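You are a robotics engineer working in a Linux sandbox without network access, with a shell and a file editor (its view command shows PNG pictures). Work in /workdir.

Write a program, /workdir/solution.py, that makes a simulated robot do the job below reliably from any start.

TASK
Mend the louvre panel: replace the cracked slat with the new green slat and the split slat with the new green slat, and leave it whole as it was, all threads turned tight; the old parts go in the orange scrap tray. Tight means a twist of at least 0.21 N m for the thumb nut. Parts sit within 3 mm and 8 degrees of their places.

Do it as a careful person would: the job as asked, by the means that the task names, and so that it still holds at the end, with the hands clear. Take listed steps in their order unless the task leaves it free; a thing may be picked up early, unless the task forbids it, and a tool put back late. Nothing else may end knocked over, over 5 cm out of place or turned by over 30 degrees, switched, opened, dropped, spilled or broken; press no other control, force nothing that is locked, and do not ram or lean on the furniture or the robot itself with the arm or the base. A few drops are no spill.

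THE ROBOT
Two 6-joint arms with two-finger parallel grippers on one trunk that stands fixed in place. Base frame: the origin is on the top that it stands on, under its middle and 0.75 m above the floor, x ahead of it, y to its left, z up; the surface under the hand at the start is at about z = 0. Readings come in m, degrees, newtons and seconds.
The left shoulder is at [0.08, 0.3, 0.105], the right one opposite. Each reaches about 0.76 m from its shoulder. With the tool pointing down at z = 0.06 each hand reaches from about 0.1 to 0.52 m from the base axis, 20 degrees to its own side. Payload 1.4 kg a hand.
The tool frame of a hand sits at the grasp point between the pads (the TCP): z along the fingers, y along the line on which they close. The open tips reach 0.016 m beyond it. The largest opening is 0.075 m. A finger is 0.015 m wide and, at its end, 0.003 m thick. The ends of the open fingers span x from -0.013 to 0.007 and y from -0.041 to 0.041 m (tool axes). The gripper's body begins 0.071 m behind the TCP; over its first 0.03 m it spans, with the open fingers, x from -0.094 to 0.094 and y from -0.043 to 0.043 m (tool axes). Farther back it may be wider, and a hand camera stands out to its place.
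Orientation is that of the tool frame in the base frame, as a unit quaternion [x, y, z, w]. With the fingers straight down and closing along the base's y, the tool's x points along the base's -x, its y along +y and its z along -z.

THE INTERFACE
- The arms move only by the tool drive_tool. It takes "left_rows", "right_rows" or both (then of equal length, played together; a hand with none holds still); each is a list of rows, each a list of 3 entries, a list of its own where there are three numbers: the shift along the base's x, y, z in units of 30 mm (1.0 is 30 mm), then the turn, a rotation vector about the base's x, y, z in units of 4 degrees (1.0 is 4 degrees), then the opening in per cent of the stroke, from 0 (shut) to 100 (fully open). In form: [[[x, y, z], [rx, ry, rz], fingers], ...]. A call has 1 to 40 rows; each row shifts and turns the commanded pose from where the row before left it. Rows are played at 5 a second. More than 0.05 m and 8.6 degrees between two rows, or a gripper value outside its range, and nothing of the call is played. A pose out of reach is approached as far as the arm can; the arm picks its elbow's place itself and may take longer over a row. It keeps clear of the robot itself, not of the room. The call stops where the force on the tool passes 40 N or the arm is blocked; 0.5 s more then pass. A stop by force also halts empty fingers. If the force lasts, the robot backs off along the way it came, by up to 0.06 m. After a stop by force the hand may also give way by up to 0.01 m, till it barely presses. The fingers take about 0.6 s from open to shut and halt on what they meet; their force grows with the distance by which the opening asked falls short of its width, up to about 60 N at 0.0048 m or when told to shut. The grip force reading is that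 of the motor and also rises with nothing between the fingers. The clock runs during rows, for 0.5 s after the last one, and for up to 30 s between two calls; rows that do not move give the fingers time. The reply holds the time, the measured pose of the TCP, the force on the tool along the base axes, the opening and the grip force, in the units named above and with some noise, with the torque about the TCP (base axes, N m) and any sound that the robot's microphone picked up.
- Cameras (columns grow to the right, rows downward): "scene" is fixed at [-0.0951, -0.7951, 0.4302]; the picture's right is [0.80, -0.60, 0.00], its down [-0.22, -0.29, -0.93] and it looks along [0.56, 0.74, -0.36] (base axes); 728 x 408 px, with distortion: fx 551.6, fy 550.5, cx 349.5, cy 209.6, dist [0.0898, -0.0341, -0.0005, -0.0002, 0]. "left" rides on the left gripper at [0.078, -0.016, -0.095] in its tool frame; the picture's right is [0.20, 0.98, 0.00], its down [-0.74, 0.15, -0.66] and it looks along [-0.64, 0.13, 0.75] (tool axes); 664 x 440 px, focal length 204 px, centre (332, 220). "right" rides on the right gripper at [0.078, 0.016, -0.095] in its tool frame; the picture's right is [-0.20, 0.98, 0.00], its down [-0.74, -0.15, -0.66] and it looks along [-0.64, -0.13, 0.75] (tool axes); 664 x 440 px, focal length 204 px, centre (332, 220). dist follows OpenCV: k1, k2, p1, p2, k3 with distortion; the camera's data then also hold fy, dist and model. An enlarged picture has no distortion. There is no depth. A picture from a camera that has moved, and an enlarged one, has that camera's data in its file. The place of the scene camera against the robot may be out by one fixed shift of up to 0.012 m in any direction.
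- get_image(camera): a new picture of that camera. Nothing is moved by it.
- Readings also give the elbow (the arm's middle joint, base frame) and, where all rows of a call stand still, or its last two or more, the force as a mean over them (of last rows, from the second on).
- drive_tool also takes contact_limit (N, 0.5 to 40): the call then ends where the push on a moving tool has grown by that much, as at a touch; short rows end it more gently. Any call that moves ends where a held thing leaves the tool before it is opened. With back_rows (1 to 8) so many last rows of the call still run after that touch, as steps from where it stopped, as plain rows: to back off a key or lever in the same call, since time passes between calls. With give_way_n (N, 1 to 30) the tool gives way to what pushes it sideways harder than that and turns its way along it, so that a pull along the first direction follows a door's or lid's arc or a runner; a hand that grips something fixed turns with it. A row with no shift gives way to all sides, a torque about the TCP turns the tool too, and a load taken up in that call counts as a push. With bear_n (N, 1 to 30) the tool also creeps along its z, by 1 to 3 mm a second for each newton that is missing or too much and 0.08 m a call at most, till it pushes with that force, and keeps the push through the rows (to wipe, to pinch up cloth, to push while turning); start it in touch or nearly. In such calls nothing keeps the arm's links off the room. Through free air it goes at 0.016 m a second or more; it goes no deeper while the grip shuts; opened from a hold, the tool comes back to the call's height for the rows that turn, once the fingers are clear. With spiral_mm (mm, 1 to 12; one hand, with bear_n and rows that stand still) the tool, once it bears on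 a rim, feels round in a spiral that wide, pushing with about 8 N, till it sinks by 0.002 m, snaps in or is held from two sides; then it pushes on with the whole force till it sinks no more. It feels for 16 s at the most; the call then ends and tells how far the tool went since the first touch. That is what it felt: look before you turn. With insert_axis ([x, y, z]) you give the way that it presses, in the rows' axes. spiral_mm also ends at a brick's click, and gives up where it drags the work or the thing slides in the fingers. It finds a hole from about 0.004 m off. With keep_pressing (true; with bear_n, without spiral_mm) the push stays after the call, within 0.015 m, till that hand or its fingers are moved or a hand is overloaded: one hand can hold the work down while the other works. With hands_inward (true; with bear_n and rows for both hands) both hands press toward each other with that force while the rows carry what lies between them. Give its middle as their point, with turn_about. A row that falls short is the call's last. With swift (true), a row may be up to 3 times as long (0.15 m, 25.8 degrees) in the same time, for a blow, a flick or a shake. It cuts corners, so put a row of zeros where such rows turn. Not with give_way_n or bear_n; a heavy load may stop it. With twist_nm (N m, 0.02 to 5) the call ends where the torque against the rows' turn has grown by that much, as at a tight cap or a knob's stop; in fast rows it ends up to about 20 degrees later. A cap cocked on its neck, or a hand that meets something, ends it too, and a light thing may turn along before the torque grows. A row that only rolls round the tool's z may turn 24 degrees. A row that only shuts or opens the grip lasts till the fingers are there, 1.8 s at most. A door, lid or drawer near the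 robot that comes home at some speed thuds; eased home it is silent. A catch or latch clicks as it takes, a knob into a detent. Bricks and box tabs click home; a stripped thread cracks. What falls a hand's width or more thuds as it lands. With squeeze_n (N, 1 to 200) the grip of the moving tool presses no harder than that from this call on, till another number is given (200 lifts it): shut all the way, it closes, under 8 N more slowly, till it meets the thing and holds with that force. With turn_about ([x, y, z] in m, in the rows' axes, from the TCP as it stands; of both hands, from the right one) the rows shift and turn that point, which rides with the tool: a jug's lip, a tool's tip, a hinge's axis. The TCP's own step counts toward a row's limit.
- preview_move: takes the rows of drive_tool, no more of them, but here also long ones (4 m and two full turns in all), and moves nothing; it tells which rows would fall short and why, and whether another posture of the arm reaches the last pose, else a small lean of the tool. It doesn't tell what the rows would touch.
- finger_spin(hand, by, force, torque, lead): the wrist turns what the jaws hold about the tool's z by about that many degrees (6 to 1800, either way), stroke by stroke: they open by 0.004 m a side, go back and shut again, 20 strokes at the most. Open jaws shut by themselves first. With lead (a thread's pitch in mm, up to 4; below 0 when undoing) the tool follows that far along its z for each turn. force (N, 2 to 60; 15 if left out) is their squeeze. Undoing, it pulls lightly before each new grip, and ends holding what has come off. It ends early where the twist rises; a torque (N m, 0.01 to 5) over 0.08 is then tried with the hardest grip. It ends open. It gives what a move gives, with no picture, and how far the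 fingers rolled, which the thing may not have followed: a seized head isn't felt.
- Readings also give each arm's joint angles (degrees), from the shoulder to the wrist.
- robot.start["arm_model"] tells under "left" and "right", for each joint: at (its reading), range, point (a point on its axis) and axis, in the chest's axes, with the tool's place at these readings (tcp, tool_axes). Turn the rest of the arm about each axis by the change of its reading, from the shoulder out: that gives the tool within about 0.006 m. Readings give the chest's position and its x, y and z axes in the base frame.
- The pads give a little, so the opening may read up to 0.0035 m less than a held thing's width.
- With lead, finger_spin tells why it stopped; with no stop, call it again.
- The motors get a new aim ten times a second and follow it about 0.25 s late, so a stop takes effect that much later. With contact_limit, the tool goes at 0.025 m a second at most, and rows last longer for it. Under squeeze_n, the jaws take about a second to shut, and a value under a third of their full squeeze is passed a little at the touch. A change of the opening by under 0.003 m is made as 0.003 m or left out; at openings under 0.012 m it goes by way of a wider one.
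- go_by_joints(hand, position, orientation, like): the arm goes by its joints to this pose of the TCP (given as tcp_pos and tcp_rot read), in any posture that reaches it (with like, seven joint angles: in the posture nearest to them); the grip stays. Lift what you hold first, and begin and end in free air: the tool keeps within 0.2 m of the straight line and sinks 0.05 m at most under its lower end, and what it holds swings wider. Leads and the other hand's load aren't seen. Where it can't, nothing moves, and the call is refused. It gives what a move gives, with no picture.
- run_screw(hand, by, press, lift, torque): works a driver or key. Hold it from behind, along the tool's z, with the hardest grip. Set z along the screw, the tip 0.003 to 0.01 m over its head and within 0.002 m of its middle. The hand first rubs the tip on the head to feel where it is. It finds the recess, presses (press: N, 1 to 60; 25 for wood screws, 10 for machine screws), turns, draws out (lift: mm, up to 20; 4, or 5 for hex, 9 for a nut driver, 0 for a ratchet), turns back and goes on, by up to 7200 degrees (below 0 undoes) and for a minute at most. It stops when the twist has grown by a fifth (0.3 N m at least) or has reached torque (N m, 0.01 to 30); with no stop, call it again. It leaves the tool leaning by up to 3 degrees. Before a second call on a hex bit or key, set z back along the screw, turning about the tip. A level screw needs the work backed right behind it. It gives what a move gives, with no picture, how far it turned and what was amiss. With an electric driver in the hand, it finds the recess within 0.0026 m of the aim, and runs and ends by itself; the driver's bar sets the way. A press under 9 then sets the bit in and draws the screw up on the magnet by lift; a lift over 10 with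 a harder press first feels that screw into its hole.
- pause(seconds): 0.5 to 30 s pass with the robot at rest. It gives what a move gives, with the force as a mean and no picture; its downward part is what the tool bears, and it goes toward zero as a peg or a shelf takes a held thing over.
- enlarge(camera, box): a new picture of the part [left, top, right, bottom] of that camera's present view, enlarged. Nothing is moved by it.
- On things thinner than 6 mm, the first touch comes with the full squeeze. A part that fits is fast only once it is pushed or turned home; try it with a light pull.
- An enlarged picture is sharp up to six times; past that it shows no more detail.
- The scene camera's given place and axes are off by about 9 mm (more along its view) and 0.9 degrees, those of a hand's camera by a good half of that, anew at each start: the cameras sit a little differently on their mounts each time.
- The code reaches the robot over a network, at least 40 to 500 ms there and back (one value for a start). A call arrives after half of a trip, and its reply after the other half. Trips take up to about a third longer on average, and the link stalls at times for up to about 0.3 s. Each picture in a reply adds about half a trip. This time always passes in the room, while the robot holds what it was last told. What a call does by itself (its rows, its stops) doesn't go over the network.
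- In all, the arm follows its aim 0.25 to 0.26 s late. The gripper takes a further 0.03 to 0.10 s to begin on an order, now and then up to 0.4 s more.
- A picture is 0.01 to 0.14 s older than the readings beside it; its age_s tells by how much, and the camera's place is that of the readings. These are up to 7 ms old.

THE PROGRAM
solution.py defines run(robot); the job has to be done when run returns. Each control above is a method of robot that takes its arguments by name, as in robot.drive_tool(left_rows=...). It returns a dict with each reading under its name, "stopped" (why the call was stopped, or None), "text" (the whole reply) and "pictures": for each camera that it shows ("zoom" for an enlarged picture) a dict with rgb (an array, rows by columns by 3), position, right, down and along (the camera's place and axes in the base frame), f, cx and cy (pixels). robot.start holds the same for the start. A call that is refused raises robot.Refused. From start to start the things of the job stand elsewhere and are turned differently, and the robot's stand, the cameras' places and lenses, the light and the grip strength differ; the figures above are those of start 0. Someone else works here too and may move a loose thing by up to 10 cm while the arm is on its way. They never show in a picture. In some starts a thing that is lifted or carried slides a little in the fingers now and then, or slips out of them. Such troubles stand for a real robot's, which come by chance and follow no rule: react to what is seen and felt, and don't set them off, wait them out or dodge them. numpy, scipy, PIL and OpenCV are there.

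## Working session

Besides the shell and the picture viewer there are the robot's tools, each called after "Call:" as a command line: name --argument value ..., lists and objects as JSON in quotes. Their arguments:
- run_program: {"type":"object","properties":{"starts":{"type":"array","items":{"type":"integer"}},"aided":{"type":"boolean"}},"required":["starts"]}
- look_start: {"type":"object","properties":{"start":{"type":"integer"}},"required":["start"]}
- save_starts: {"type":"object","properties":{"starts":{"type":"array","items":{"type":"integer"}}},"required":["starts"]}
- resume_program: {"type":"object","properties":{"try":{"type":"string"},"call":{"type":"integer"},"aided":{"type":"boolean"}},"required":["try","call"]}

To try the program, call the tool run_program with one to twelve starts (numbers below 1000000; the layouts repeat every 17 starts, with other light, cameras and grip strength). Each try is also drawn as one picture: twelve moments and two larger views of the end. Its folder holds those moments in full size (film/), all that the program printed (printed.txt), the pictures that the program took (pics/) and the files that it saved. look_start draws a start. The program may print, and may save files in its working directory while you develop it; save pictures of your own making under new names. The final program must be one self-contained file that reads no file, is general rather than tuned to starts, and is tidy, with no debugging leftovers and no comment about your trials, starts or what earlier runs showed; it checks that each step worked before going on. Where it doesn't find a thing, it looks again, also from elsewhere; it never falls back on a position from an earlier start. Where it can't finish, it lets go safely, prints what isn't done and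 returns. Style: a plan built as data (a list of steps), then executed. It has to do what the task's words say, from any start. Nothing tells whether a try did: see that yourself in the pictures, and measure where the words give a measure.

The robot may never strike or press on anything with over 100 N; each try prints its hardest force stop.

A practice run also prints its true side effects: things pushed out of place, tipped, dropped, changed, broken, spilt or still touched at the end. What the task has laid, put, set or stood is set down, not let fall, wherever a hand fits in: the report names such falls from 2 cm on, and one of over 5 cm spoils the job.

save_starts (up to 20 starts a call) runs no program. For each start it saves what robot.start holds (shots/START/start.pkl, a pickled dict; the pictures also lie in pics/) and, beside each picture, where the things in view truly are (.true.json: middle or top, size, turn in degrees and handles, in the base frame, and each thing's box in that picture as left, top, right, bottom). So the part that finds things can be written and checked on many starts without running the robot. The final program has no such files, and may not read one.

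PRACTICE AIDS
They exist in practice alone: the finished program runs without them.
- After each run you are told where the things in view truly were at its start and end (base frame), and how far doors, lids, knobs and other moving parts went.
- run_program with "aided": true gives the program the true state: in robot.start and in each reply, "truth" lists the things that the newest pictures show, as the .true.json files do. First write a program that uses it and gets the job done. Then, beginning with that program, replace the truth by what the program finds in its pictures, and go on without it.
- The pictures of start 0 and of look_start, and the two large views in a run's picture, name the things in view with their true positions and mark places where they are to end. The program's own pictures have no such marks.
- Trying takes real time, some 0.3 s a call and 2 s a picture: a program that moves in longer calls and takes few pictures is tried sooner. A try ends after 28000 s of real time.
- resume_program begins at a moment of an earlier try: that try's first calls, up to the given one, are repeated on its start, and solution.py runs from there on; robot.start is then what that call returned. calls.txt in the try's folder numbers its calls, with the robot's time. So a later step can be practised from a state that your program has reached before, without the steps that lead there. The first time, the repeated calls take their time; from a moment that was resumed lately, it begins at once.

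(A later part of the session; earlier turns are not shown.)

```bash
cd /workdir && for r in 34 36 37 40 44; do echo "== $r"; grep -E "^(> put_in|DEV seat|DEV in hand|DEV confirm)" runs/017_start$r/out.txt | awk '/put_in/{p=1} /put_in \(.nut/{p=0} p' | cut -c1-170 | head -70; done | head -230
```

```text
== 34
> put_in ('slat', 4) #421
DEV in hand [0.3 0.0 -1.0 | -0.00 -0.12 0.00] -> [-0.3 -0.2 -4.2 | 0.01 1.02 -0.17] 1.00
DEV in hand [-0.3 -0.2 -4.2 | 0.01 1.02 -0.17] -> [-0.3 -0.1 -4.2 | 0.00 1.06 -0.18] 0.59
DEV seat [0.3 0.7 0.1 | 0.57 -0.14 -0.35] [-0.1 -1.2  2.7] [-0.1   0.19  0.2 ]
DEV seat [0.3 0.7 0.1 | 0.57 -0.14 -0.35] [-0.1 -1.2  2.7] [-0.1   0.19  0.2 ]
DEV confirm ('slat', 'new 0') [0.3 0.5 0.1 | -0.06 0.01 0.28] 0.82
> put_in ('slat', 1) #582
DEV in hand [0.4 0.0 -1.4 | 0.00 -0.15 -0.00] -> [-0.9 -0.1 -4.1 | 0.00 0.09 -0.18] 1.00
DEV in hand [-0.9 -0.1 -4.1 | 0.00 0.09 -0.18] -> [-0.9 -0.1 -4.0 | 0.01 0.41 -0.16] 0.53
DEV seat [0.1 -0.1 -0.0 | 0.16 -0.02 -0.19] [ 0.9 -1.   4.3] [-0.07  0.01  0.13]
DEV seat [0.1 -0.1 -0.0 | 0.16 -0.02 -0.19] [ 0.9 -1.   4.3] [-0.07  0.01  0.13]
DEV confirm ('slat', 'new 1') [-0.4 0.5 0.1 | -0.02 0.00 0.05] 0.72
DEV in hand [0.3 0.0 -0.3 | 0.00 0.23 0.00] -> [1.9 -0.1 -2.9 | -0.00 0.31 -0.06] 1.00
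> put_in ('strip', 1) #636
DEV in hand [1.9 -0.1 -2.9 | -0.00 0.31 -0.06] -> [2.2 0.1 -3.4 | -0.00 0.37 -0.07] 1.00
DEV seat [-0.9 -0.4 11.3 | -0.63 0.06 -0.05] [-2.1 -0.3  1.6] [-0.18  0.03 -0.08]
DEV seat [-1.5 -0.5 10.5 | -0.78 0.23 -0.05] [0.8 1.2 3. ] [-0.24  0.   -0.05]
DEV seat [-1.0 -0.4 9.5 | -0.69 0.31 -0.12] [0.2 0.6 2.7] [-0.16  0.02  0.01]
DEV seat [-1.5 -0.7 8.4 | -0.94 0.25 -0.21] [0.3 1.8 3.7] [-0.28  0.04 -0.02]
DEV seat [0.7 -1.2 2.0 | -0.67 -0.43 0.20] [0.8 0.3 4.4] [-0.03  0.11 -0.01]
DEV confirm ('strip', 1) [0.2 -0.1 0.6 | -0.19 0.05 0.22] 1.00
DEV in hand [-0.2 0.0 -0.6 | 0.00 0.14 0.00] -> [1.6 0.0 -2.9 | 0.00 -0.02 -0.04] 1.00
> put_in ('strip', -1) #691
DEV in hand [1.6 0.0 -2.9 | 0.00 -0.02 -0.04] -> [1.7 0.0 -3.1 | -0.00 -0.06 -0.15] 1.00
DEV seat [1.0 0.1 6.8 | -0.01 -0.17 -0.11] [-1.2 -0.2  3.6] [ 0.16 -0.01  0.01]
DEV seat [-0.1 0.2 6.7 | -0.33 -0.14 -0.28] [-0.9  0.2  5.4] [ 0.16  0.05 -0.02]
DEV seat [-0.3 0.1 6.4 | -0.31 0.18 -0.11] [-1.5  0.3  7.1] [0.06 0.01 0.02]
DEV seat [-0.9 -0.3 6.5 | -0.38 0.27 -0.19] [-0.9 -0.4  7.3] [0.11 0.05 0.  ]
DEV seat [-1.0 -0.5 6.5 | -0.71 0.29 -0.11] [-0.4  1.2  8.5] [ 0.13  0.04 -0.1 ]
DEV seat [-1.0 -0.5 6.5 | -0.71 0.29 -0.11] [-0.4  1.2  8.5] [ 0.13  0.04 -0.1 ]
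DEV in hand [1.7 0.0 -3.1 | -0.00 -0.06 -0.15] -> [1.7 -0.1 -2.5 | 0.00 -2.43 -0.04] 1.00
DEV seat [-0.6 -0.6 9.6 | -0.21 0.15 -0.19] [0.5 0.5 1.5] [-0.13 -0.01  0.  ]
DEV seat [-0.4 -0.7 8.9 | -0.87 0.04 -0.09] [0.4 1.5 1.8] [-0.15 -0.04 -0.03]
DEV seat [-0.4 -1.3 6.7 | -0.96 -0.03 -0.33] [-0.2  0.8  3.9] [-0.19 -0.02  0.03]
DEV seat [0.9 -0.4 0.7 | -0.28 -0.66 -0.11] [0.1 0.7 4.1] [ 0.04  0.07 -0.01]
DEV seat [0.9 -0.4 0.7 | -0.28 -0.66 -0.11] [0.1 0.7 4.1] [ 0.04  0.07 -0.01]
DEV confirm ('strip', -1) [0.6 -0.6 0.1 | 0.08 -0.15 0.15] 0.66
DEV in hand [-0.3 0.0 -1.0 | 0.00 -0.08 0.00] -> [-0.8 -0.1 -2.2 | -0.01 0.18 -0.02] 0.83
== 36
> put_in ('slat', 4) #392
DEV in hand [-0.2 0.0 -0.8 | 0.00 0.00 0.00] -> [-0.3 -0.1 -1.8 | 0.01 0.55 -0.07] 1.00
DEV in hand [-0.3 -0.1 -1.8 | 0.01 0.55 -0.07] -> [-0.5 0.0 -2.3 | -0.02 1.56 -0.05] 1.00
DEV seat [1.7 0.8 22.9 | 0.44 -0.72 0.20] [ 0.6 -0.8  1.5] [-0.01 -0.17 -0.05]
DEV seat [1.8 1.5 22.6 | 0.55 -0.62 0.24] [ 1.  -0.5  2.8] [-0.03 -0.15 -0.04]
DEV seat [2.8 3.7 21.6 | 1.25 -1.30 0.37] [-0.5  0.1  2.4] [ 0.02 -0.13  0.  ]
DEV seat [4.0 4.5 20.7 | 1.75 -1.64 0.62] [-0.4  0.1  3.5] [ 0.07 -0.21  0.03]
DEV seat [5.0 5.3 19.7 | 2.35 -2.10 0.84] [-1.2  0.2  3.7] [ 0.05 -0.21  0.  ]
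DEV seat [5.0 5.3 19.7 | 2.35 -2.10 0.84] [-1.2  0.2  3.7] [ 0.05 -0.21  0.  ]
DEV in hand [-0.5 0.0 -2.3 | -0.02 1.56 -0.05] -> [-0.6 -0.2 -1.0 | 0.00 1.39 -0.06] 1.00
DEV in hand [-0.6 -0.2 -1.0 | 0.00 1.39 -0.06] -> [-0.4 -0.0 -1.9 | 0.01 0.86 -0.06] 1.00
DEV seat [-0.0 0.3 0.4 | -0.19 0.00 -0.15] [ 0.3 -1.9  1.5] [0.01 0.1  0.15]
DEV seat [-0.0 0.3 0.4 | -0.19 0.00 -0.15] [ 0.3 -1.9  1.5] [0.01 0.1  0.15]
DEV confirm ('slat', 'new 0') [0.1 0.0 0.1 | 0.16 -0.00 0.23] 0.77
> put_in ('slat', 1) #588
DEV in hand [-0.6 0.0 -0.7 | 0.00 -0.05 0.00] -> [-0.2 -0.2 -2.0 | 0.01 0.59 -0.09] 1.00
DEV in hand [-0.2 -0.2 -2.0 | 0.01 0.59 -0.09] -> [-0.2 0.1 -2.7 | 0.00 0.97 -0.10] 1.00
DEV seat [-1.0 0.3 2.4 | 0.17 0.32 -0.06] [ 0.2 -0.4  0. ] [ 0.02 -0.03  0.18]
DEV seat [-1.1 0.2 0.3 | 0.17 0.54 0.02] [-0.8  0.8 -0.5] [ 0.04 -0.02  0.13]
DEV seat [-1.1 0.2 0.3 | 0.17 0.54 0.02] [-0.8  0.8 -0.5] [ 0.04 -0.02  0.13]
DEV confirm ('slat', 'new 1') [-1.0 -0.2 -0.0 | -0.01 0.04 -0.21] 1.00
DEV in hand [0.2 0.0 0.4 | 0.00 0.21 0.00] -> [0.2 -0.2 -0.1 | 0.00 0.42 -0.21] 1.00
> put_in ('strip', 1) #640
DEV in hand [0.2 -0.2 -0.1 | 0.00 0.42 -0.21] -> [0.4 -0.1 -0.5 | 0.00 0.58 -0.19] 1.00
DEV seat [-0.5 -0.8 -0.3 | -0.25 -0.00 0.02] [1.  0.7 4.9] [-0.02  0.12  0.07]
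DEV seat [-0.5 -0.8 -0.3 | -0.25 -0.00 0.02] [1.  0.7 4.9] [-0.02  0.12  0.07]
DEV confirm ('strip', 1) [-0.3 -0.2 -0.1 | -0.02 0.13 0.09] 0.94
DEV in hand [0.2 0.0 0.1 | 0.00 -0.26 0.00] -> [-0.6 -0.1 -0.0 | 0.00 0.57 -0.13] 1.00
DEV in hand [-1.3 0.0 -1.6 | 0.00 -0.40 0.00] -> [-0.5 -0.3 -1.7 | 0.00 -1.27 0.11] 1.00
> put_in ('strip', -1) #718
DEV in hand [-0.5 -0.3 -1.7 | 0.00 -1.27 0.11] -> [-0.3 -0.3 -1.8 | 0.00 -1.34 0.05] 1.00
DEV seat [-0.6 0.5 12.1 | 0.10 0.36 0.03] [-0.2 -0.6  1.4] [-0.14 -0.06  0.01]
DEV seat [-0.5 -0.0 6.0 | -0.46 0.61 0.36] [-0.1  0.3  1.9] [-0.14 -0.05 -0.04]
DEV seat [-0.3 0.0 5.7 | -0.39 0.53 0.19] [0.2 0.8 5.7] [ 0.1 -0.1  0. ]
DEV seat [0.1 0.0 5.6 | -0.56 0.21 -0.13] [-0.7 -0.2  5.1] [ 0.04 -0.04  0.01]
DEV seat [-0.4 0.2 5.5 | -0.23 0.36 0.03] [-0.5  0.4  6.3] [ 0.08 -0.05  0.01]
DEV seat [-0.4 0.2 5.5 | -0.23 0.36 0.03] [-0.5  0.4  6.3] [ 0.08 -0.05  0.01]
DEV in hand [-0.3 -0.3 -1.8 | 0.00 -1.34 0.05] -> [-0.3 -0.2 -2.4 | 0.00 0.36 -0.07] 1.00
DEV seat [0.6 0.7 5.4 | 0.05 -0.11 0.04] [-1.3 -0.1  3.4] [ 0.02  0.   -0.03]
DEV seat [0.9 0.6 5.2 | -0.02 0.30 0.04] [-0.9  1.   6.4] [ 0.14 -0.14  0.04]
DEV seat [0.2 0.3 5.1 | -0.35 0.14 0.04] [-1.  -0.6  5.5] [ 0.09 -0.09  0.02]
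DEV seat [-1.0 0.1 5.3 | -0.10 0.22 -0.13] [-2.3  1.   5.9] [ 0.02 -0.05 -0.05]
DEV seat [-1.0 0.1 5.2 | -0.18 0.47 0.04] [0.2 1.1 6.1] [ 0.03  0.09 -0.03]
DEV seat [-1.0 0.1 5.2 | -0.18 0.47 0.04] [0.2 1.1 6.1] [ 0.03  0.09 -0.03]
DEV in hand [-0.3 -0.2 -2.4 | 0.00 0.36 -0.07] -> [0.1 -0.2 -2.2 | 0.00 -2.00 0.07] 1.00
DEV seat [-0.5 0.0 0.4 | -0.11 -0.03 -0.14] [0.4 2.4 6.8] [ 0.05  0.13 -0.01]
DEV seat [-0.5 0.0 0.4 | -0.11 -0.03 -0.14] [0.4 2.4 6.8] [ 0.05  0.13 -0.01]
DEV confirm ('strip', -1) [-0.6 -0.2 0.8 | -0.12 0.20 0.00] 0.79
DEV in hand [0.0 0.0 0.1 | -0.00 0.22 0.00] -> [-2.1 -0.2 0.9 | -0.01 0.65 -0.02] 0.82
DEV in hand [0.0 0.0 0.4 | -0.00 -0.05 0.00] -> [-1.4 -0.2 1.5 | 0.02 0.22 0.01] 0.52
== 37
> put_in ('slat', 4) #433
DEV in hand [0.2 -0.0 -0.9 | -0.00 0.04 0.00] -> [0.2 -0.2 -1.4 | 0.07 0.13 -0.01] 1.00
DEV in hand [0.2 -0.2 -1.4 | 0.07 0.13 -0.01] -> [0.2 -0.1 -1.9 | 0.03 0.27 -0.02] 1.00
DEV seat [0.3 0.5 0.3 | 0.09 -0.19 0.11] [ 0.4 -0.3  1.7] [0.03 0.1  0.1 ]
DEV seat [0.3 0.5 0.3 | 0.09 -0.19 0.11] [ 0.4 -0.3  1.7] [0.03 0.1  0.1 ]
DEV confirm ('slat', 'new 0') [0.5 0.3 0.1 | -0.08 0.01 0.06] 0.60
> put_in ('slat', 1) #557
DEV in hand [-0.4 0.0 -1.4 | 0.00 -0.17 0.00] -> [0.3 -0.2 -5.2 | 0.06 1.06 0.00] 1.00
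DEV in hand [0.3 -0.2 -5.2 | 0.06 1.06 0.00] -> [0.5 -0.1 -5.7 | 0.03 0.58 -0.04] 0.68
DEV seat [0.9 0.5 -0.7 | 0.31 -0.20 -0.15] [ 1.5 -1.1  4.5] [-0.07  0.01  0.07]
DEV seat [0.9 0.5 -0.7 | 0.31 -0.20 -0.15] [ 1.5 -1.1  4.5] [-0.07  0.01  0.07]
DEV confirm ('slat', 'new 1') [0.2 0.0 0.1 | 0.03 0.06 -0.01] 0.59
DEV in hand [-1.5 0.0 -2.1 | 0.00 -0.60 0.00] -> [0.2 -0.2 -2.4 | 0.00 -0.64 -0.06] 1.00
> put_in ('strip', 1) #610
DEV in hand [0.2 -0.2 -2.4 | 0.00 -0.64 -0.06] -> [0.4 -0.0 -2.7 | -0.00 -0.51 -0.02] 0.84
DEV seat [-0.6 -0.0 -0.9 | -0.04 0.06 -0.06] [-0.8 -0.2  3.6] [-0.02  0.09  0.05]
DEV seat [-0.6 -0.0 -0.9 | -0.04 0.06 -0.06] [-0.8 -0.2  3.6] [-0.02  0.09  0.05]
DEV confirm ('strip', 1) [-0.3 -0.7 0.0 | 0.02 0.03 0.07] 0.95
DEV in hand [-0.3 0.0 -1.0 | 0.00 0.07 0.00] -> [1.8 -0.1 -2.0 | 0.00 0.04 0.09] 1.00
> put_in ('strip', -1) #661
DEV in hand [1.8 -0.1 -2.0 | 0.00 0.04 0.09] -> [2.4 0.1 -2.9 | -0.00 0.27 0.19] 1.00
DEV seat [0.0 0.5 10.6 | -0.18 0.14 0.14] [-0.4 -0.6  5.2] [ 0.04 -0.06  0.01]
DEV seat [-0.2 0.3 10.4 | -0.50 -0.03 0.07] [-0.7 -0.5  5.7] [ 0.03 -0.1   0.  ]
DEV seat [-0.5 0.0 10.2 | -0.91 0.04 -0.00] [-1.7 -0.6  6.6] [ 0.02 -0.06  0.  ]
DEV seat [-0.4 0.1 10.2 | -0.83 -0.04 -0.01] [-1.2  0.9  8.6] [-0.01 -0.03  0.04]
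DEV seat [-0.6 0.0 10.2 | -0.75 0.21 -0.00] [-0.8 -0.8  7.3] [-0.01 -0.05  0.03]
DEV seat [-0.6 0.0 10.2 | -0.75 0.21 -0.00] [-0.8 -0.8  7.3] [-0.01 -0.05  0.03]
DEV in hand [2.4 0.1 -2.9 | -0.00 0.27 0.19] -> [2.1 -0.0 -2.7 | -0.00 0.15 0.12] 1.00
DEV seat [-0.0 0.2 9.0 | -0.12 -0.04 0.00] [ 0.1 -0.9  5.1] [ 0.15 -0.05 -0.01]
DEV seat [0.3 0.8 5.7 | -0.11 -0.37 -0.00] [-1.5  1.2  7.7] [0.01 0.06 0.01]
DEV seat [-0.2 0.3 5.8 | -0.60 -0.55 -0.15] [-0.5 -0.9  7.2] [0.   0.05 0.  ]
DEV seat [-0.2 0.3 5.8 | -0.44 -0.38 -0.16] [-0.4 -1.4  5.5] [0.08 0.03 0.03]
DEV seat [-0.6 -0.0 5.8 | -0.52 -0.47 -0.15] [-1.2  1.   6.5] [ 0.01  0.03 -0.01]
DEV seat [-0.6 -0.0 5.8 | -0.52 -0.47 -0.15] [-1.2  1.   6.5] [ 0.01  0.03 -0.01]
DEV in hand [2.1 -0.0 -2.7 | -0.00 0.15 0.12] -> [2.2 -0.0 -2.6 | -0.00 -1.08 0.09] 1.00
DEV seat [0.3 0.5 9.2 | -0.02 -0.13 0.11] [-0.1 -0.6  3.2] [ 0.1  -0.02 -0.04]
DEV seat [-0.4 0.3 5.8 | -0.11 0.11 0.11] [-0.6 -0.5  6.8] [ 0.05  0.08 -0.07]
DEV seat [-1.6 1.2 0.8 | -0.12 0.43 0.28] [-0.6 -0.7  4.5] [0.06 0.11 0.02]
DEV seat [-1.6 1.2 0.8 | -0.12 0.43 0.28] [-0.6 -0.7  4.5] [0.06 0.11 0.02]
DEV confirm ('strip', -1) [-0.5 0.4 0.5 | -0.15 0.18 0.11] 0.80
DEV in hand [-0.4 0.0 -1.4 | -0.00 -0.05 0.00] -> [0.2 -0.1 -2.5 | 0.01 -0.10 -0.02] 0.75
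== 40
> put_in ('slat', 4) #461
DEV in hand [-0.5 0.0 -0.8 | -0.00 0.04 -0.00] -> [1.3 -0.0 -7.3 | 0.08 1.07 0.20] 0.99
DEV in hand [1.3 -0.0 -7.3 | 0.08 1.07 0.20] -> [1.3 0.2 -7.8 | 0.04 1.31 0.19] 1.00
DEV seat [-0.2 -0.0 -0.2 | -0.13 0.15 -0.08] [ 0.2  0.6 -0.2] [0.01 0.01 0.13]
DEV seat [-0.2 -0.0 -0.2 | -0.13 0.15 -0.08] [ 0.2  0.6 -0.2] [0.01 0.01 0.13]
DEV confirm ('slat', 'new 0') [-0.8 -0.5 -0.1 | 0.13 -0.05 0.16] 0.70
> put_in ('slat', 1) #583
DEV in hand [-0.9 0.0 -2.0 | -0.00 -0.06 -0.00] -> [-1.3 -0.0 -3.8 | 0.07 0.96 0.15] 1.00
> put_in ('slat', 1) #615
DEV in hand [0.1 -0.0 0.3 | 0.00 -0.04 0.00] -> [-0.6 0.0 -1.1 | 0.06 0.78 0.14] 0.98
DEV in hand [-0.6 0.0 -1.1 | 0.06 0.78 0.14] -> [-0.7 0.1 -1.4 | 0.03 1.22 0.11] 0.90
DEV seat [-0.5 1.0 2.4 | 0.04 0.05 0.19] [-0.3  0.6  0.3] [0.05 0.   0.2 ]
DEV seat [-0.4 1.0 -0.1 | 0.00 0.08 0.08] [-0.6  0.7  0. ] [0.05 0.03 0.17]
DEV seat [-0.4 1.0 -0.1 | 0.00 0.08 0.08] [-0.6  0.7  0. ] [0.05 0.03 0.17]
DEV confirm ('slat', 'new 1') [-0.5 -0.1 -0.0 | 0.06 0.03 -0.17] 0.68
DEV in hand [-1.4 0.0 -0.5 | 0.00 -0.21 0.00] -> [-0.3 -0.1 -1.1 | 0.00 -0.85 -0.21] 1.00
> put_in ('strip', 1) #666
DEV in hand [-0.3 -0.1 -1.1 | 0.00 -0.85 -0.21] -> [0.2 0.1 -0.0 | -0.00 -0.64 0.11] 0.74
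DEV seat [-0.3 -0.2 9.9 | 0.06 0.03 -0.03] [-0.3 -0.2  4.1] [ 0.08  0.03 -0.01]
DEV seat [-0.5 -0.6 10.3 | -0.26 0.02 -0.12] [-1.3  0.3  3.4] [ 0.05  0.01 -0.02]
DEV seat [-0.6 -0.0 1.0 | 0.30 0.15 0.37] [1.8 1.  4.6] [0.06 0.02 0.04]
DEV seat [-0.6 -0.0 1.0 | 0.30 0.15 0.37] [1.8 1.  4.6] [0.06 0.02 0.04]
DEV confirm ('strip', 1) [-0.4 -0.4 0.4 | -0.10 0.17 0.17] 1.00
DEV in hand [0.8 0.0 0.3 | 0.00 0.13 0.00] -> [2.0 -0.0 -1.7 | 0.00 -0.80 0.17] 1.00
> put_in ('strip', -1) #716
DEV in hand [2.0 -0.0 -1.7 | 0.00 -0.80 0.17] -> [2.7 0.1 -2.6 | 0.00 -1.13 0.11] 1.00
DEV seat [-1.1 0.4 13.7 | -0.08 0.09 -0.39] [-1.1 -0.8  2.2] [ 0.25 -0.08 -0.01]
DEV seat [-1.2 0.6 12.7 | -0.24 0.24 -0.40] [-0.6 -1.   3.3] [ 0.25 -0.03  0.  ]
DEV seat [-1.1 0.3 10.9 | -0.31 -0.01 -0.55] [-0.8 -0.8  5. ] [ 0.25 -0.08  0.01]
DEV seat [-1.5 0.1 9.6 | -0.32 0.32 -0.24] [-0.7 -0.6  5.4] [ 0.16 -0.11  0.01]
DEV seat [-1.5 0.3 9.6 | -0.23 0.40 -0.24] [-0.8  0.   5.4] [ 0.1  -0.06 -0.01]
DEV seat [-1.5 0.3 9.6 | -0.23 0.40 -0.24] [-0.8  0.   5.4] [ 0.1  -0.06 -0.01]
DEV in hand [2.7 0.1 -2.6 | 0.00 -1.13 0.11] -> [2.8 0.0 -1.9 | 0.00 -4.24 0.39] 0.99
DEV seat [0.2 -0.3 2.5 | -0.34 -0.24 -0.02] [1.  0.5 5.2] [ 0.1   0.06 -0.02]
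DEV seat [-0.3 -0.1 2.4 | -0.27 -0.15 -0.02] [0.2 0.4 6.7] [0.03 0.1  0.04]
DEV seat [-0.6 -0.2 2.6 | -0.59 -0.17 -0.27] [-1.1  0.   5.4] [ 0.04 -0.02 -0.01]
DEV seat [-0.7 -0.1 2.5 | -0.58 -0.17 -0.27] [-0.5 -0.5  6. ] [0.09 0.07 0.02]
DEV seat [-1.2 -0.5 2.7 | -0.84 -0.41 -0.17] [-0.4 -0.3  4.8] [0.08 0.06 0.01]
DEV seat [-1.2 -0.5 2.7 | -0.84 -0.41 -0.17] [-0.4 -0.3  4.8] [0.08 0.06 0.01]
DEV in hand [2.8 0.0 -1.9 | 0.00 -4.24 0.39] -> [3.4 0.3 -2.8 | 0.01 -4.17 0.35] 1.00
DEV seat [0.8 -0.5 12.4 | -0.21 -0.08 -0.05] [0.8 1.2 3.9] [ 0.03 -0.05  0.06]
DEV seat [0.7 -0.4 12.4 | -0.68 -0.43 0.05] [-0.3  0.2  6.3] [ 0.14 -0.1   0.04]
DEV seat [0.2 -0.3 12.4 | -0.77 -0.35 -0.20] [-0.9  0.5  4.7] [ 0.06 -0.07  0.01]
DEV seat [-0.0 -0.4 12.3 | -0.78 -0.20 -0.12] [-1.6 -0.9  4.3] [ 0.11 -0.1  -0.01]
DEV seat [-0.3 -0.4 12.2 | -0.85 -0.12 0.04] [0.2 0.9 5.6] [ 0.02 -0.06  0.02]
DEV seat [-0.3 -0.4 12.2 | -0.85 -0.12 0.04] [0.2 0.9 5.6] [ 0.02 -0.06  0.02]
DEV in hand [3.4 0.3 -2.8 | 0.01 -4.17 0.35] -> [2.7 0.0 -1.7 | 0.00 -4.72 0.20] 1.00
DEV in hand [0.1 0.0 -0.3 | 0.00 -0.20 0.00] -> [2.6 -0.0 -2.5 | 0.00 -0.92 0.11] 1.00
> put_in ('strip', -1) #822
DEV in hand [2.6 -0.0 -2.5 | 0.00 -0.92 0.11] -> [3.5 0.2 -3.7 | -0.00 -0.61 0.21] 0.99
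DEV seat [0.4 0.4 10.6 | -0.10 0.04 -0.22] [-0.9 -0.7  3.6] [ 0.15 -0.02  0.04]
DEV seat [0.3 0.7 7.6 | 0.38 -0.09 -0.20] [-0.9  0.8  6.2] [0.09 0.   0.06]
DEV seat [0.0 0.5 7.6 | 0.06 -0.10 -0.30] [-0.2  0.5  6.2] [ 0.12  0.   -0.01]
DEV seat [-0.2 0.5 7.6 | -0.10 0.05 -0.31] [-0.9  1.7  6.7] [ 0.02  0.01 -0.02]
DEV seat [-0.3 0.2 7.6 | -0.19 -0.19 -0.30] [-1.7 -1.2  5.8] [ 0.08 -0.04  0.02]
DEV seat [-0.3 0.2 7.6 | -0.19 -0.19 -0.30] [-1.7 -1.2  5.8] [ 0.08 -0.04  0.02]
DEV in hand [3.5 0.2 -3.7 | -0.00 -0.61 0.21] -> [3.3 0.1 -3.0 | 0.00 -2.53 0.35] 0.99
DEV seat [0.7 -0.3 0.3 | -0.28 -0.13 -0.00] [ 0.3 -0.2  3.8] [ 0.12  0.01 -0.01]
DEV seat [0.7 -0.3 0.3 | -0.28 -0.13 -0.00] [ 0.3 -0.2  3.8] [ 0.12  0.01 -0.01]
DEV confirm ('strip', -1) [0.0 -0.0 0.6 | -0.15 0.07 0.15] 0.62
DEV in hand [-0.3 0.0 -0.3 | -0.00 0.11 0.00] -> [-1.0 0.0 1.1 | 0.00 0.14 0.03] 0.91
== 44
> put_in ('slat', 4) #386
DEV in hand [-0.2 0.0 -0.3 | 0.00 -0.27 0.00] -> [0.6 -0.2 -0.5 | 0.06 -1.20 0.11] 1.00
DEV in hand [0.6 -0.2 -0.5 | 0.06 -1.20 0.11] -> [0.9 -0.1 -1.4 | 0.04 -1.93 0.01] 1.00
DEV seat [1.8 1.6 23.0 | 0.46 -0.52 0.21] [-1.  -0.8  1.8] [-0.07 -0.13 -0.03]
DEV seat [3.0 3.7 22.1 | 0.98 -0.89 0.41] [0.5 0.5 3.5] [-0.03 -0.24 -0.01]
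DEV seat [3.3 5.0 21.3 | 1.50 -1.23 0.51] [-1.3  0.7  3.5] [ 0.   -0.24  0.  ]
DEV seat [4.3 7.2 20.7 | 2.36 -1.46 0.76] [-0.4  0.3  3.7] [ 0.01 -0.28  0.01]
DEV seat [5.6 8.3 20.1 | 2.65 -1.72 0.89] [-0.1 -0.3  2.7] [-0.03 -0.33 -0.05]
DEV seat [5.6 8.3 20.1 | 2.65 -1.72 0.89] [-0.1 -0.3  2.7] [-0.03 -0.33 -0.05]
DEV in hand [0.9 -0.1 -1.4 | 0.04 -1.93 0.01] -> [0.8 -0.2 -0.8 | 0.06 -1.94 0.01] 1.00
DEV in hand [0.8 -0.2 -0.8 | 0.06 -1.94 0.01] -> [0.9 -0.1 -1.5 | 0.04 -2.12 0.03] 1.00
DEV seat [1.2 2.3 23.3 | 0.60 -0.23 0.16] [-1.3 -0.7  1.9] [ 0.02 -0.13  0.04]
DEV seat [2.0 2.3 22.5 | 0.76 -0.70 0.47] [0.5 0.4 2.8] [-0.02 -0.16 -0.04]
DEV seat [3.2 3.8 21.5 | 1.41 -0.87 0.50] [-1.  -0.1  3.8] [-0.05 -0.21 -0.04]
DEV seat [3.8 5.2 21.0 | 1.92 -1.21 0.60] [ 0.7 -0.2  2.7] [-0.02 -0.27  0.01]
DEV seat [5.1 5.7 20.2 | 2.12 -1.89 0.83] [-0.9  0.3  4.3] [-0.03 -0.28 -0.01]
DEV seat [5.1 5.7 20.2 | 2.12 -1.89 0.83] [-0.9  0.3  4.3] [-0.03 -0.28 -0.01]
DEV in hand [0.9 -0.1 -1.5 | 0.04 -2.12 0.03] -> [0.9 -0.2 -0.9 | 0.06 -2.27 0.01] 1.00
DEV in hand [0.9 -0.2 -0.9 | 0.06 -2.27 0.01] -> [1.0 -0.1 -1.6 | 0.03 -2.33 0.04] 0.89
DEV seat [-0.9 1.9 23.7 | 0.57 0.23 -0.04] [-1.2 -0.2  1.3] [ 0.1   0.15 -0.01]
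DEV seat [0.6 0.3 -0.1 | -0.18 -0.47 -0.03] [-0.7 -0.9  2.4] [0.04 0.13 0.08]
DEV seat [0.6 0.3 -0.1 | -0.18 -0.47 -0.03] [-0.7 -0.9  2.4] [0.04 0.13 0.08]
DEV confirm ('slat', 'new 0') [0.7 -0.0 0.1 | -0.01 -0.02 0.48] 0.83
> put_in ('slat', 1) #840
DEV in hand [0.0 0.0 -0.9 | 0.00 -0.04 -0.00] -> [0.2 -0.2 -1.0 | 0.07 -0.31 0.08] 1.00
DEV in hand [0.2 -0.2 -1.0 | 0.07 -0.31 0.08] -> [0.3 -0.1 -1.6 | 0.05 -0.48 0.07] 1.00
DEV seat [-1.5 1.0 23.2 | 0.26 0.70 -0.41] [-1.5  0.1  0.3] [0.04 0.12 0.05]
DEV seat [-1.0 2.7 23.2 | 0.78 0.40 -0.41] [ 0.5 -0.7  2.1] [0.05 0.13 0.  ]
DEV seat [-1.8 4.1 22.1 | 1.48 0.97 -0.72] [-0.1 -0.6  2.2] [0.05 0.13 0.03]
DEV seat [-2.3 4.8 20.8 | 2.02 1.54 -0.78] [ 1.1 -0.7  3.3] [0.15 0.13 0.05]
DEV seat [-2.3 6.4 19.9 | 2.28 1.92 -1.03] [-0.1  0.4  4.2] [ 0.16  0.21 -0.02]
DEV seat [-2.3 6.4 19.9 | 2.28 1.92 -1.03] [-0.1  0.4  4.2] [ 0.16  0.21 -0.02]
DEV in hand [0.3 -0.1 -1.6 | 0.05 -0.48 0.07] -> [0.2 -0.2 -1.0 | 0.08 -0.28 0.14] 1.00
DEV in hand [0.2 -0.2 -1.0 | 0.08 -0.28 0.14] -> [0.3 -0.1 -1.6 | 0.06 -0.36 0.09] 1.00
DEV seat [-0.1 0.7 -0.6 | 0.06 -0.03 -0.13] [ 0.7 -1.   1.6] [0.01 0.06 0.18]
```

```bash
cd /workdir && grep -vE "^   (fit|#)" runs/017_start41/out.txt | awk '/=== step 9/{p=1} p' | cut -c1-190 | head -110
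```

```text
=== step 9 put in the first new slat: call 396, clock 568, real 792
> choose_grip right ('slat', 'new 0') #396
  grip ('[-15.0 -12.7 15.1 | 40.00 -0.00 -0.00]', 0.016, 0) part [339.3 249.4 29.1 | -0.30 0.70 1.16]
> pick_up right ('slat', 'new 0') #396
> choose_grip right ('slat', 'new 0') #396
  grip ('[-15.0 -12.7 15.1 | 40.00 -0.00 -0.00]', 0.016, 0) part [339.3 249.4 29.1 | -0.30 0.70 1.16]
DEV gripped [-0.2 -1.1 0.4 | 0.33 0.10 0.02] 0.0051
> put_in ('slat', 4) #416
DEV in hand [-0.2 -0.0 0.4 | -0.00 0.10 0.00] -> [-0.1 -0.2 -1.4 | -0.02 -0.26 -0.17] 0.99
DEV in hand [-0.1 -0.2 -1.4 | -0.02 -0.26 -0.17] -> [0.0 -0.1 -0.3 | -0.02 0.64 -0.12] 0.98
DEV seat [1.7 0.2 24.8 | 0.47 -0.56 -0.11] [-0.6 -0.3  0.7] [-0.02 -0.12 -0.06]
DEV seat [2.1 1.6 24.7 | 0.69 -0.61 0.11] [ 0.1 -0.6  1.4] [-0.03 -0.19  0.  ]
DEV seat [3.1 3.2 23.6 | 1.27 -1.09 0.30] [0.2 0.2 3.5] [-0.03 -0.2  -0.03]
DEV seat [3.7 3.2 22.8 | 1.61 -1.32 0.71] [-1.   0.2  2.7] [ 0.06 -0.28 -0.04]
DEV seat [4.6 4.8 22.1 | 1.93 -1.89 0.73] [-0.4 -0.2  3.5] [ 0.04 -0.29  0.01]
DEV seat [4.6 4.8 22.1 | 1.93 -1.89 0.73] [-0.4 -0.2  3.5] [ 0.04 -0.29  0.01]
DEV in hand [0.0 -0.1 -0.3 | -0.02 0.64 -0.12] -> [-0.1 -0.2 1.1 | -0.03 0.50 -0.26] 1.00
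DEV in hand [-0.1 -0.2 1.1 | -0.03 0.50 -0.26] -> [0.0 -0.2 0.0 | -0.03 0.43 -0.15] 1.00
DEV seat [1.5 1.8 24.8 | 0.64 -0.40 0.23] [-1.3 -0.2  2.4] [-0.03 -0.21 -0.05]
DEV seat [2.6 2.6 24.3 | 1.00 -0.44 0.45] [0.1 0.5 2.9] [-0.01 -0.16 -0.02]
DEV seat [3.6 3.4 23.3 | 1.56 -1.07 0.71] [-0.4  0.3  2.3] [ 0.01 -0.21 -0.02]
DEV seat [4.0 4.5 22.3 | 1.84 -1.37 0.96] [-0.2  0.2  3.8] [-0.02 -0.24 -0.03]
DEV seat [5.9 6.0 21.8 | 2.35 -1.67 0.97] [-0.8  0.4  4.5] [ 0.03 -0.29  0.  ]
DEV seat [5.9 6.0 21.8 | 2.35 -1.67 0.97] [-0.8  0.4  4.5] [ 0.03 -0.29  0.  ]
DEV in hand [0.0 -0.2 0.0 | -0.03 0.43 -0.15] -> [-0.1 -0.2 1.1 | -0.03 0.36 -0.24] 1.00
DEV in hand [-0.1 -0.2 1.1 | -0.03 0.36 -0.24] -> [-0.0 -0.2 0.3 | -0.03 0.37 -0.18] 1.00
DEV seat [1.4 1.4 24.3 | 0.56 -0.50 0.20] [-1.2 -0.7  1.4] [ 0.   -0.14  0.  ]
DEV seat [2.8 2.4 23.3 | 0.84 -0.97 0.27] [0.2 0.2 2.3] [-0.02 -0.18 -0.06]
DEV seat [3.6 4.1 22.4 | 1.49 -1.31 0.74] [ 0.2 -0.1  2.3] [-0.03 -0.24 -0.01]
DEV seat [4.5 5.7 21.4 | 2.03 -1.79 0.93] [ 0.5 -0.5  3.5] [ 0.02 -0.3  -0.03]
DEV seat [5.6 6.4 21.0 | 2.15 -2.00 1.22] [ 0.1 -1.   3.6] [ 0.03 -0.28  0.03]
DEV seat [5.6 6.4 21.0 | 2.15 -2.00 1.22] [ 0.1 -1.   3.6] [ 0.03 -0.28  0.03]
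TROUBLE a slat does not go into its seat #495
> put_away right #495
> lay_down right #498
DEV set down True [0.7 1.8 14.2 | 0.56 -0.40 0.14] [3.1 5.3 2.1] [ 0.03 -0.18  0.06]
> choose_grip right ('slat', 'new 0') #509
  grip ('[-15.0 -12.7 15.1 | 40.00 -0.00 -0.00]', 0.016, 0) part [341.9 256.1 30.0 | 0.00 0.00 0.78]
> pick_up right ('slat', 'new 0') #509
> choose_grip right ('slat', 'new 0') #509
  grip ('[-15.0 -12.7 15.1 | 40.00 -0.00 -0.00]', 0.016, 0) part [341.9 256.1 30.0 | 0.00 0.00 0.78]
DEV seek [515, 519] [('0.005 0.07', '[344.9 254.2 22.7 | 23.07 -8.26 3.02]'), ('0.005 0.01', '[343.5 254.6 30.5 | 39.81 -5.18 2.69]'), ('0.001 0.04', '[344.1 252.2 27.6 | 23.33 -7.55 2.48]')
> look_for ('slat', 'new 0') #519
> find left ('slat', 'new 0') #522
> find left ('slat', 'new 1') #524
> choose_grip right ('slat', 'new 0') #526
  grip None part [342.8 252.9 31.5 | 25.49 1.52 3.93]
> choose_grip left ('slat', 'new 0') #526
  grip ('[0.0 7.3 6.1 | -50.00 -0.00 0.00]', 0.06, 0) part [342.8 252.9 31.5 | 25.49 1.52 3.93]
> pick_up left ('slat', 'new 0') #526
> choose_grip left ('slat', 'new 0') #526
  grip ('[0.0 7.3 6.1 | -50.00 -0.00 0.00]', 0.06, 0) part [342.8 252.9 31.5 | 25.49 1.52 3.93]
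DEV seek [529, 531] [('0.062 0.70', '[338.9 252.5 27.2 | 63.62 2.53 2.75]'), ('0.044 0.46', '[338.5 252.6 18.8 | 29.78 2.32 2.68]'), ('0.043 0.33', '[338.8 252.2 18.5 | 37.05 2.06 2.94]')]
> choose_grip left ('slat', 'new 0') #531
  grip ('[0.0 7.3 6.1 | -50.00 -0.00 0.00]', 0.06, 0) part [338.9 252.5 27.2 | 63.62 2.53 2.75]
DEV gripped [-0.6 0.1 -0.8 | 0.14 -0.41 -0.11] 0.0432
> put_away left #542
> lay_down left #545
DROPPED ('slat', 'new 0') [336.3 294.3 96.8 | 3.57 -0.49 1.63] in frame [-100.8 452.2 96.2 | 3.40 -0.18 14.19] #546
TROUBLE a slat slipped out of the fingers #547
> locate ('slat', 'new 0') #548
DEV seek [551, 554, 557] [('0.055 0.57', '[336.5 265.8 21.7 | 21.48 -6.63 -9.47]'), ('0.053 0.40', '[336.3 265.6 23.2 | 14.67 -6.43 -9.59]'), ('0.053 0.40', '[336.3 265.7 23.3 | 14.36 -6.34 
  located ('slat', 'new 0') [336.5 265.8 21.7 | 71.30 -10.63 -6.14] in frame [-94.3 424.2 21.3 | 71.81 -2.86 4.79] []
> choose_grip right ('slat', 'new 0') #557
  grip None part [336.5 265.8 21.7 | 71.30 -10.63 -6.14]
> choose_grip left ('slat', 'new 0') #557
  grip ('[30.0 7.3 6.1 | -50.00 -0.00 0.00]', 0.052, 0) part [336.5 265.8 21.7 | 71.30 -10.63 -6.14]
> pick_up left ('slat', 'new 0') #557
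> choose_grip left ('slat', 'new 0') #557
  grip ('[30.0 7.3 6.1 | -50.00 -0.00 0.00]', 0.052, 0) part [336.5 265.8 21.7 | 71.30 -10.63 -6.14]
DEV seek [560, 562] [('0.032 0.46', '[337.4 265.6 22.7 | 76.57 -11.32 -4.80]'), ('0.032 0.52', '[337.5 266.1 22.5 | 70.27 -11.44 -5.26]'), ('0.028 0.12', '[340.3 265.7 22.3 | 69.57 -10.43 -5
DEV seek [560, 566] [('0.033 0.42', '[337.4 265.8 22.6 | 73.97 -11.35 -4.82]'), ('0.032 0.14', '[340.4 265.8 23.1 | 66.74 -10.49 -5.75]'), ('0.031 0.28', '[337.5 265.3 23.0 | 79.65 -11.35 -4
DEV gripped [0.1 0.7 0.7 | -0.57 0.04 0.26] 0.0432
> put_away left #578
TROUBLE the left arm met something on its way #580
> put_away left #580
TROUBLE the left arm met something on its way #581
> put_away left #581
> lay_down left #583
DEV set down True [0.7 -0.0 7.2 | 0.14 0.08 0.04] [1.1 0.5 2.2] [ 0.09 -0.11 -0.03]
> choose_grip right ('slat', 'new 0') #591
  grip ('[-15.0 -12.7 15.1 | 40.00 -0.00 -0.00]', 0.016, 0) part [336.7 250.5 30.0 | 0.00 0.00 0.72]
> pick_up right ('slat', 'new 0') #591
> choose_grip right ('slat', 'new 0') #591
  grip ('[-15.0 -12.7 15.1 | 40.00 -0.00 -0.00]', 0.016, 0) part [336.7 250.5 30.0 | 0.00 0.00 0.72]
DEV seek [596, 599] [('0.018 0.60', '[342.1 245.5 37.5 | 57.39 -0.34 0.15]'), ('0.009 0.10', '[344.0 243.9 25.8 | 21.37 -6.90 -0.70]'), ('0.006 0.04', '[344.1 243.2 27.9 | 21.15 -8.65 -0.86]
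> choose_grip right ('slat', 'new 0') #599
  grip None part [342.1 245.5 37.5 | 57.39 -0.34 0.15]
> choose_grip right ('slat', 'new 0') #599
  grip None part [342.1 245.5 37.5 | 57.39 -0.34 0.15]
> choose_grip left ('slat', 'new 0') #599
  grip ('[0.0 7.3 6.1 | -50.00 -0.00 0.00]', 0.06, 0) part [342.1 245.5 37.5 | 57.39 -0.34 0.15]
> pick_up left ('slat', 'new 0') #599
> choose_grip left ('slat', 'new 0') #599
  grip ('[0.0 7.3 6.1 | -50.00 -0.00 0.00]', 0.06, 0) part [342.1 245.5 37.5 | 57.39 -0.34 0.15]
> choose_grip left ('slat', 'new 0') #606
  grip ('[0.0 7.3 6.1 | -50.00 -0.00 0.00]', 0.06, 0) part [339.7 244.1 28.6 | 63.95 0.15 -0.25]
DEV gripped [0.3 -0.3 -0.6 | 0.07 0.04 -0.11] 0.0432
> put_away left #616
> lay_down left #619
DEV set down True [1.1 0.4 -2.1 | 0.02 -0.36 0.02] [0.1 0.6 2.3] [ 0.06 -0.13  0.04]
> choose_grip right ('slat', 'new 0') #631
  grip ('[-15.0 -12.7 15.1 | 40.00 -0.00 -0.00]', 0.016, 0) part [338.5 252.5 30.0 | 0.00 0.00 0.28]
> pick_up right ('slat', 'new 0') #631
> choose_grip right ('slat', 'new 0') #631
  grip ('[-15.0 -12.7 15.1 | 40.00 -0.00 -0.00]', 0.016, 0) part [338.5 252.5 30.0 | 0.00 0.00 0.28]
DEV seek [636, 639] [('0.014 0.01', '[345.2 251.3 19.7 | 15.74 -3.30 -0.77]'), ('0.013 0.09', '[342.7 251.6 21.8 | 19.99 -5.02 -1.25]'), ('0.000 0.00', '[338.5 252.5 30.0 | 0.00 0.00 0.28]')
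> look_for ('slat', 'new 0') #639
> locate ('slat', 'new 0') #643
DEV seek [646, 649, 652] [('0.062 0.28', '[343.4 251.3 27.8 | 12.84 -0.55 0.73]'), ('0.059 0.37', '[341.2 251.3 28.3 | 12.44 -1.13 0.79]'), ('0.058 0.34', '[340.1 251.3 27.7 | 12.44 -0.16 0.
```

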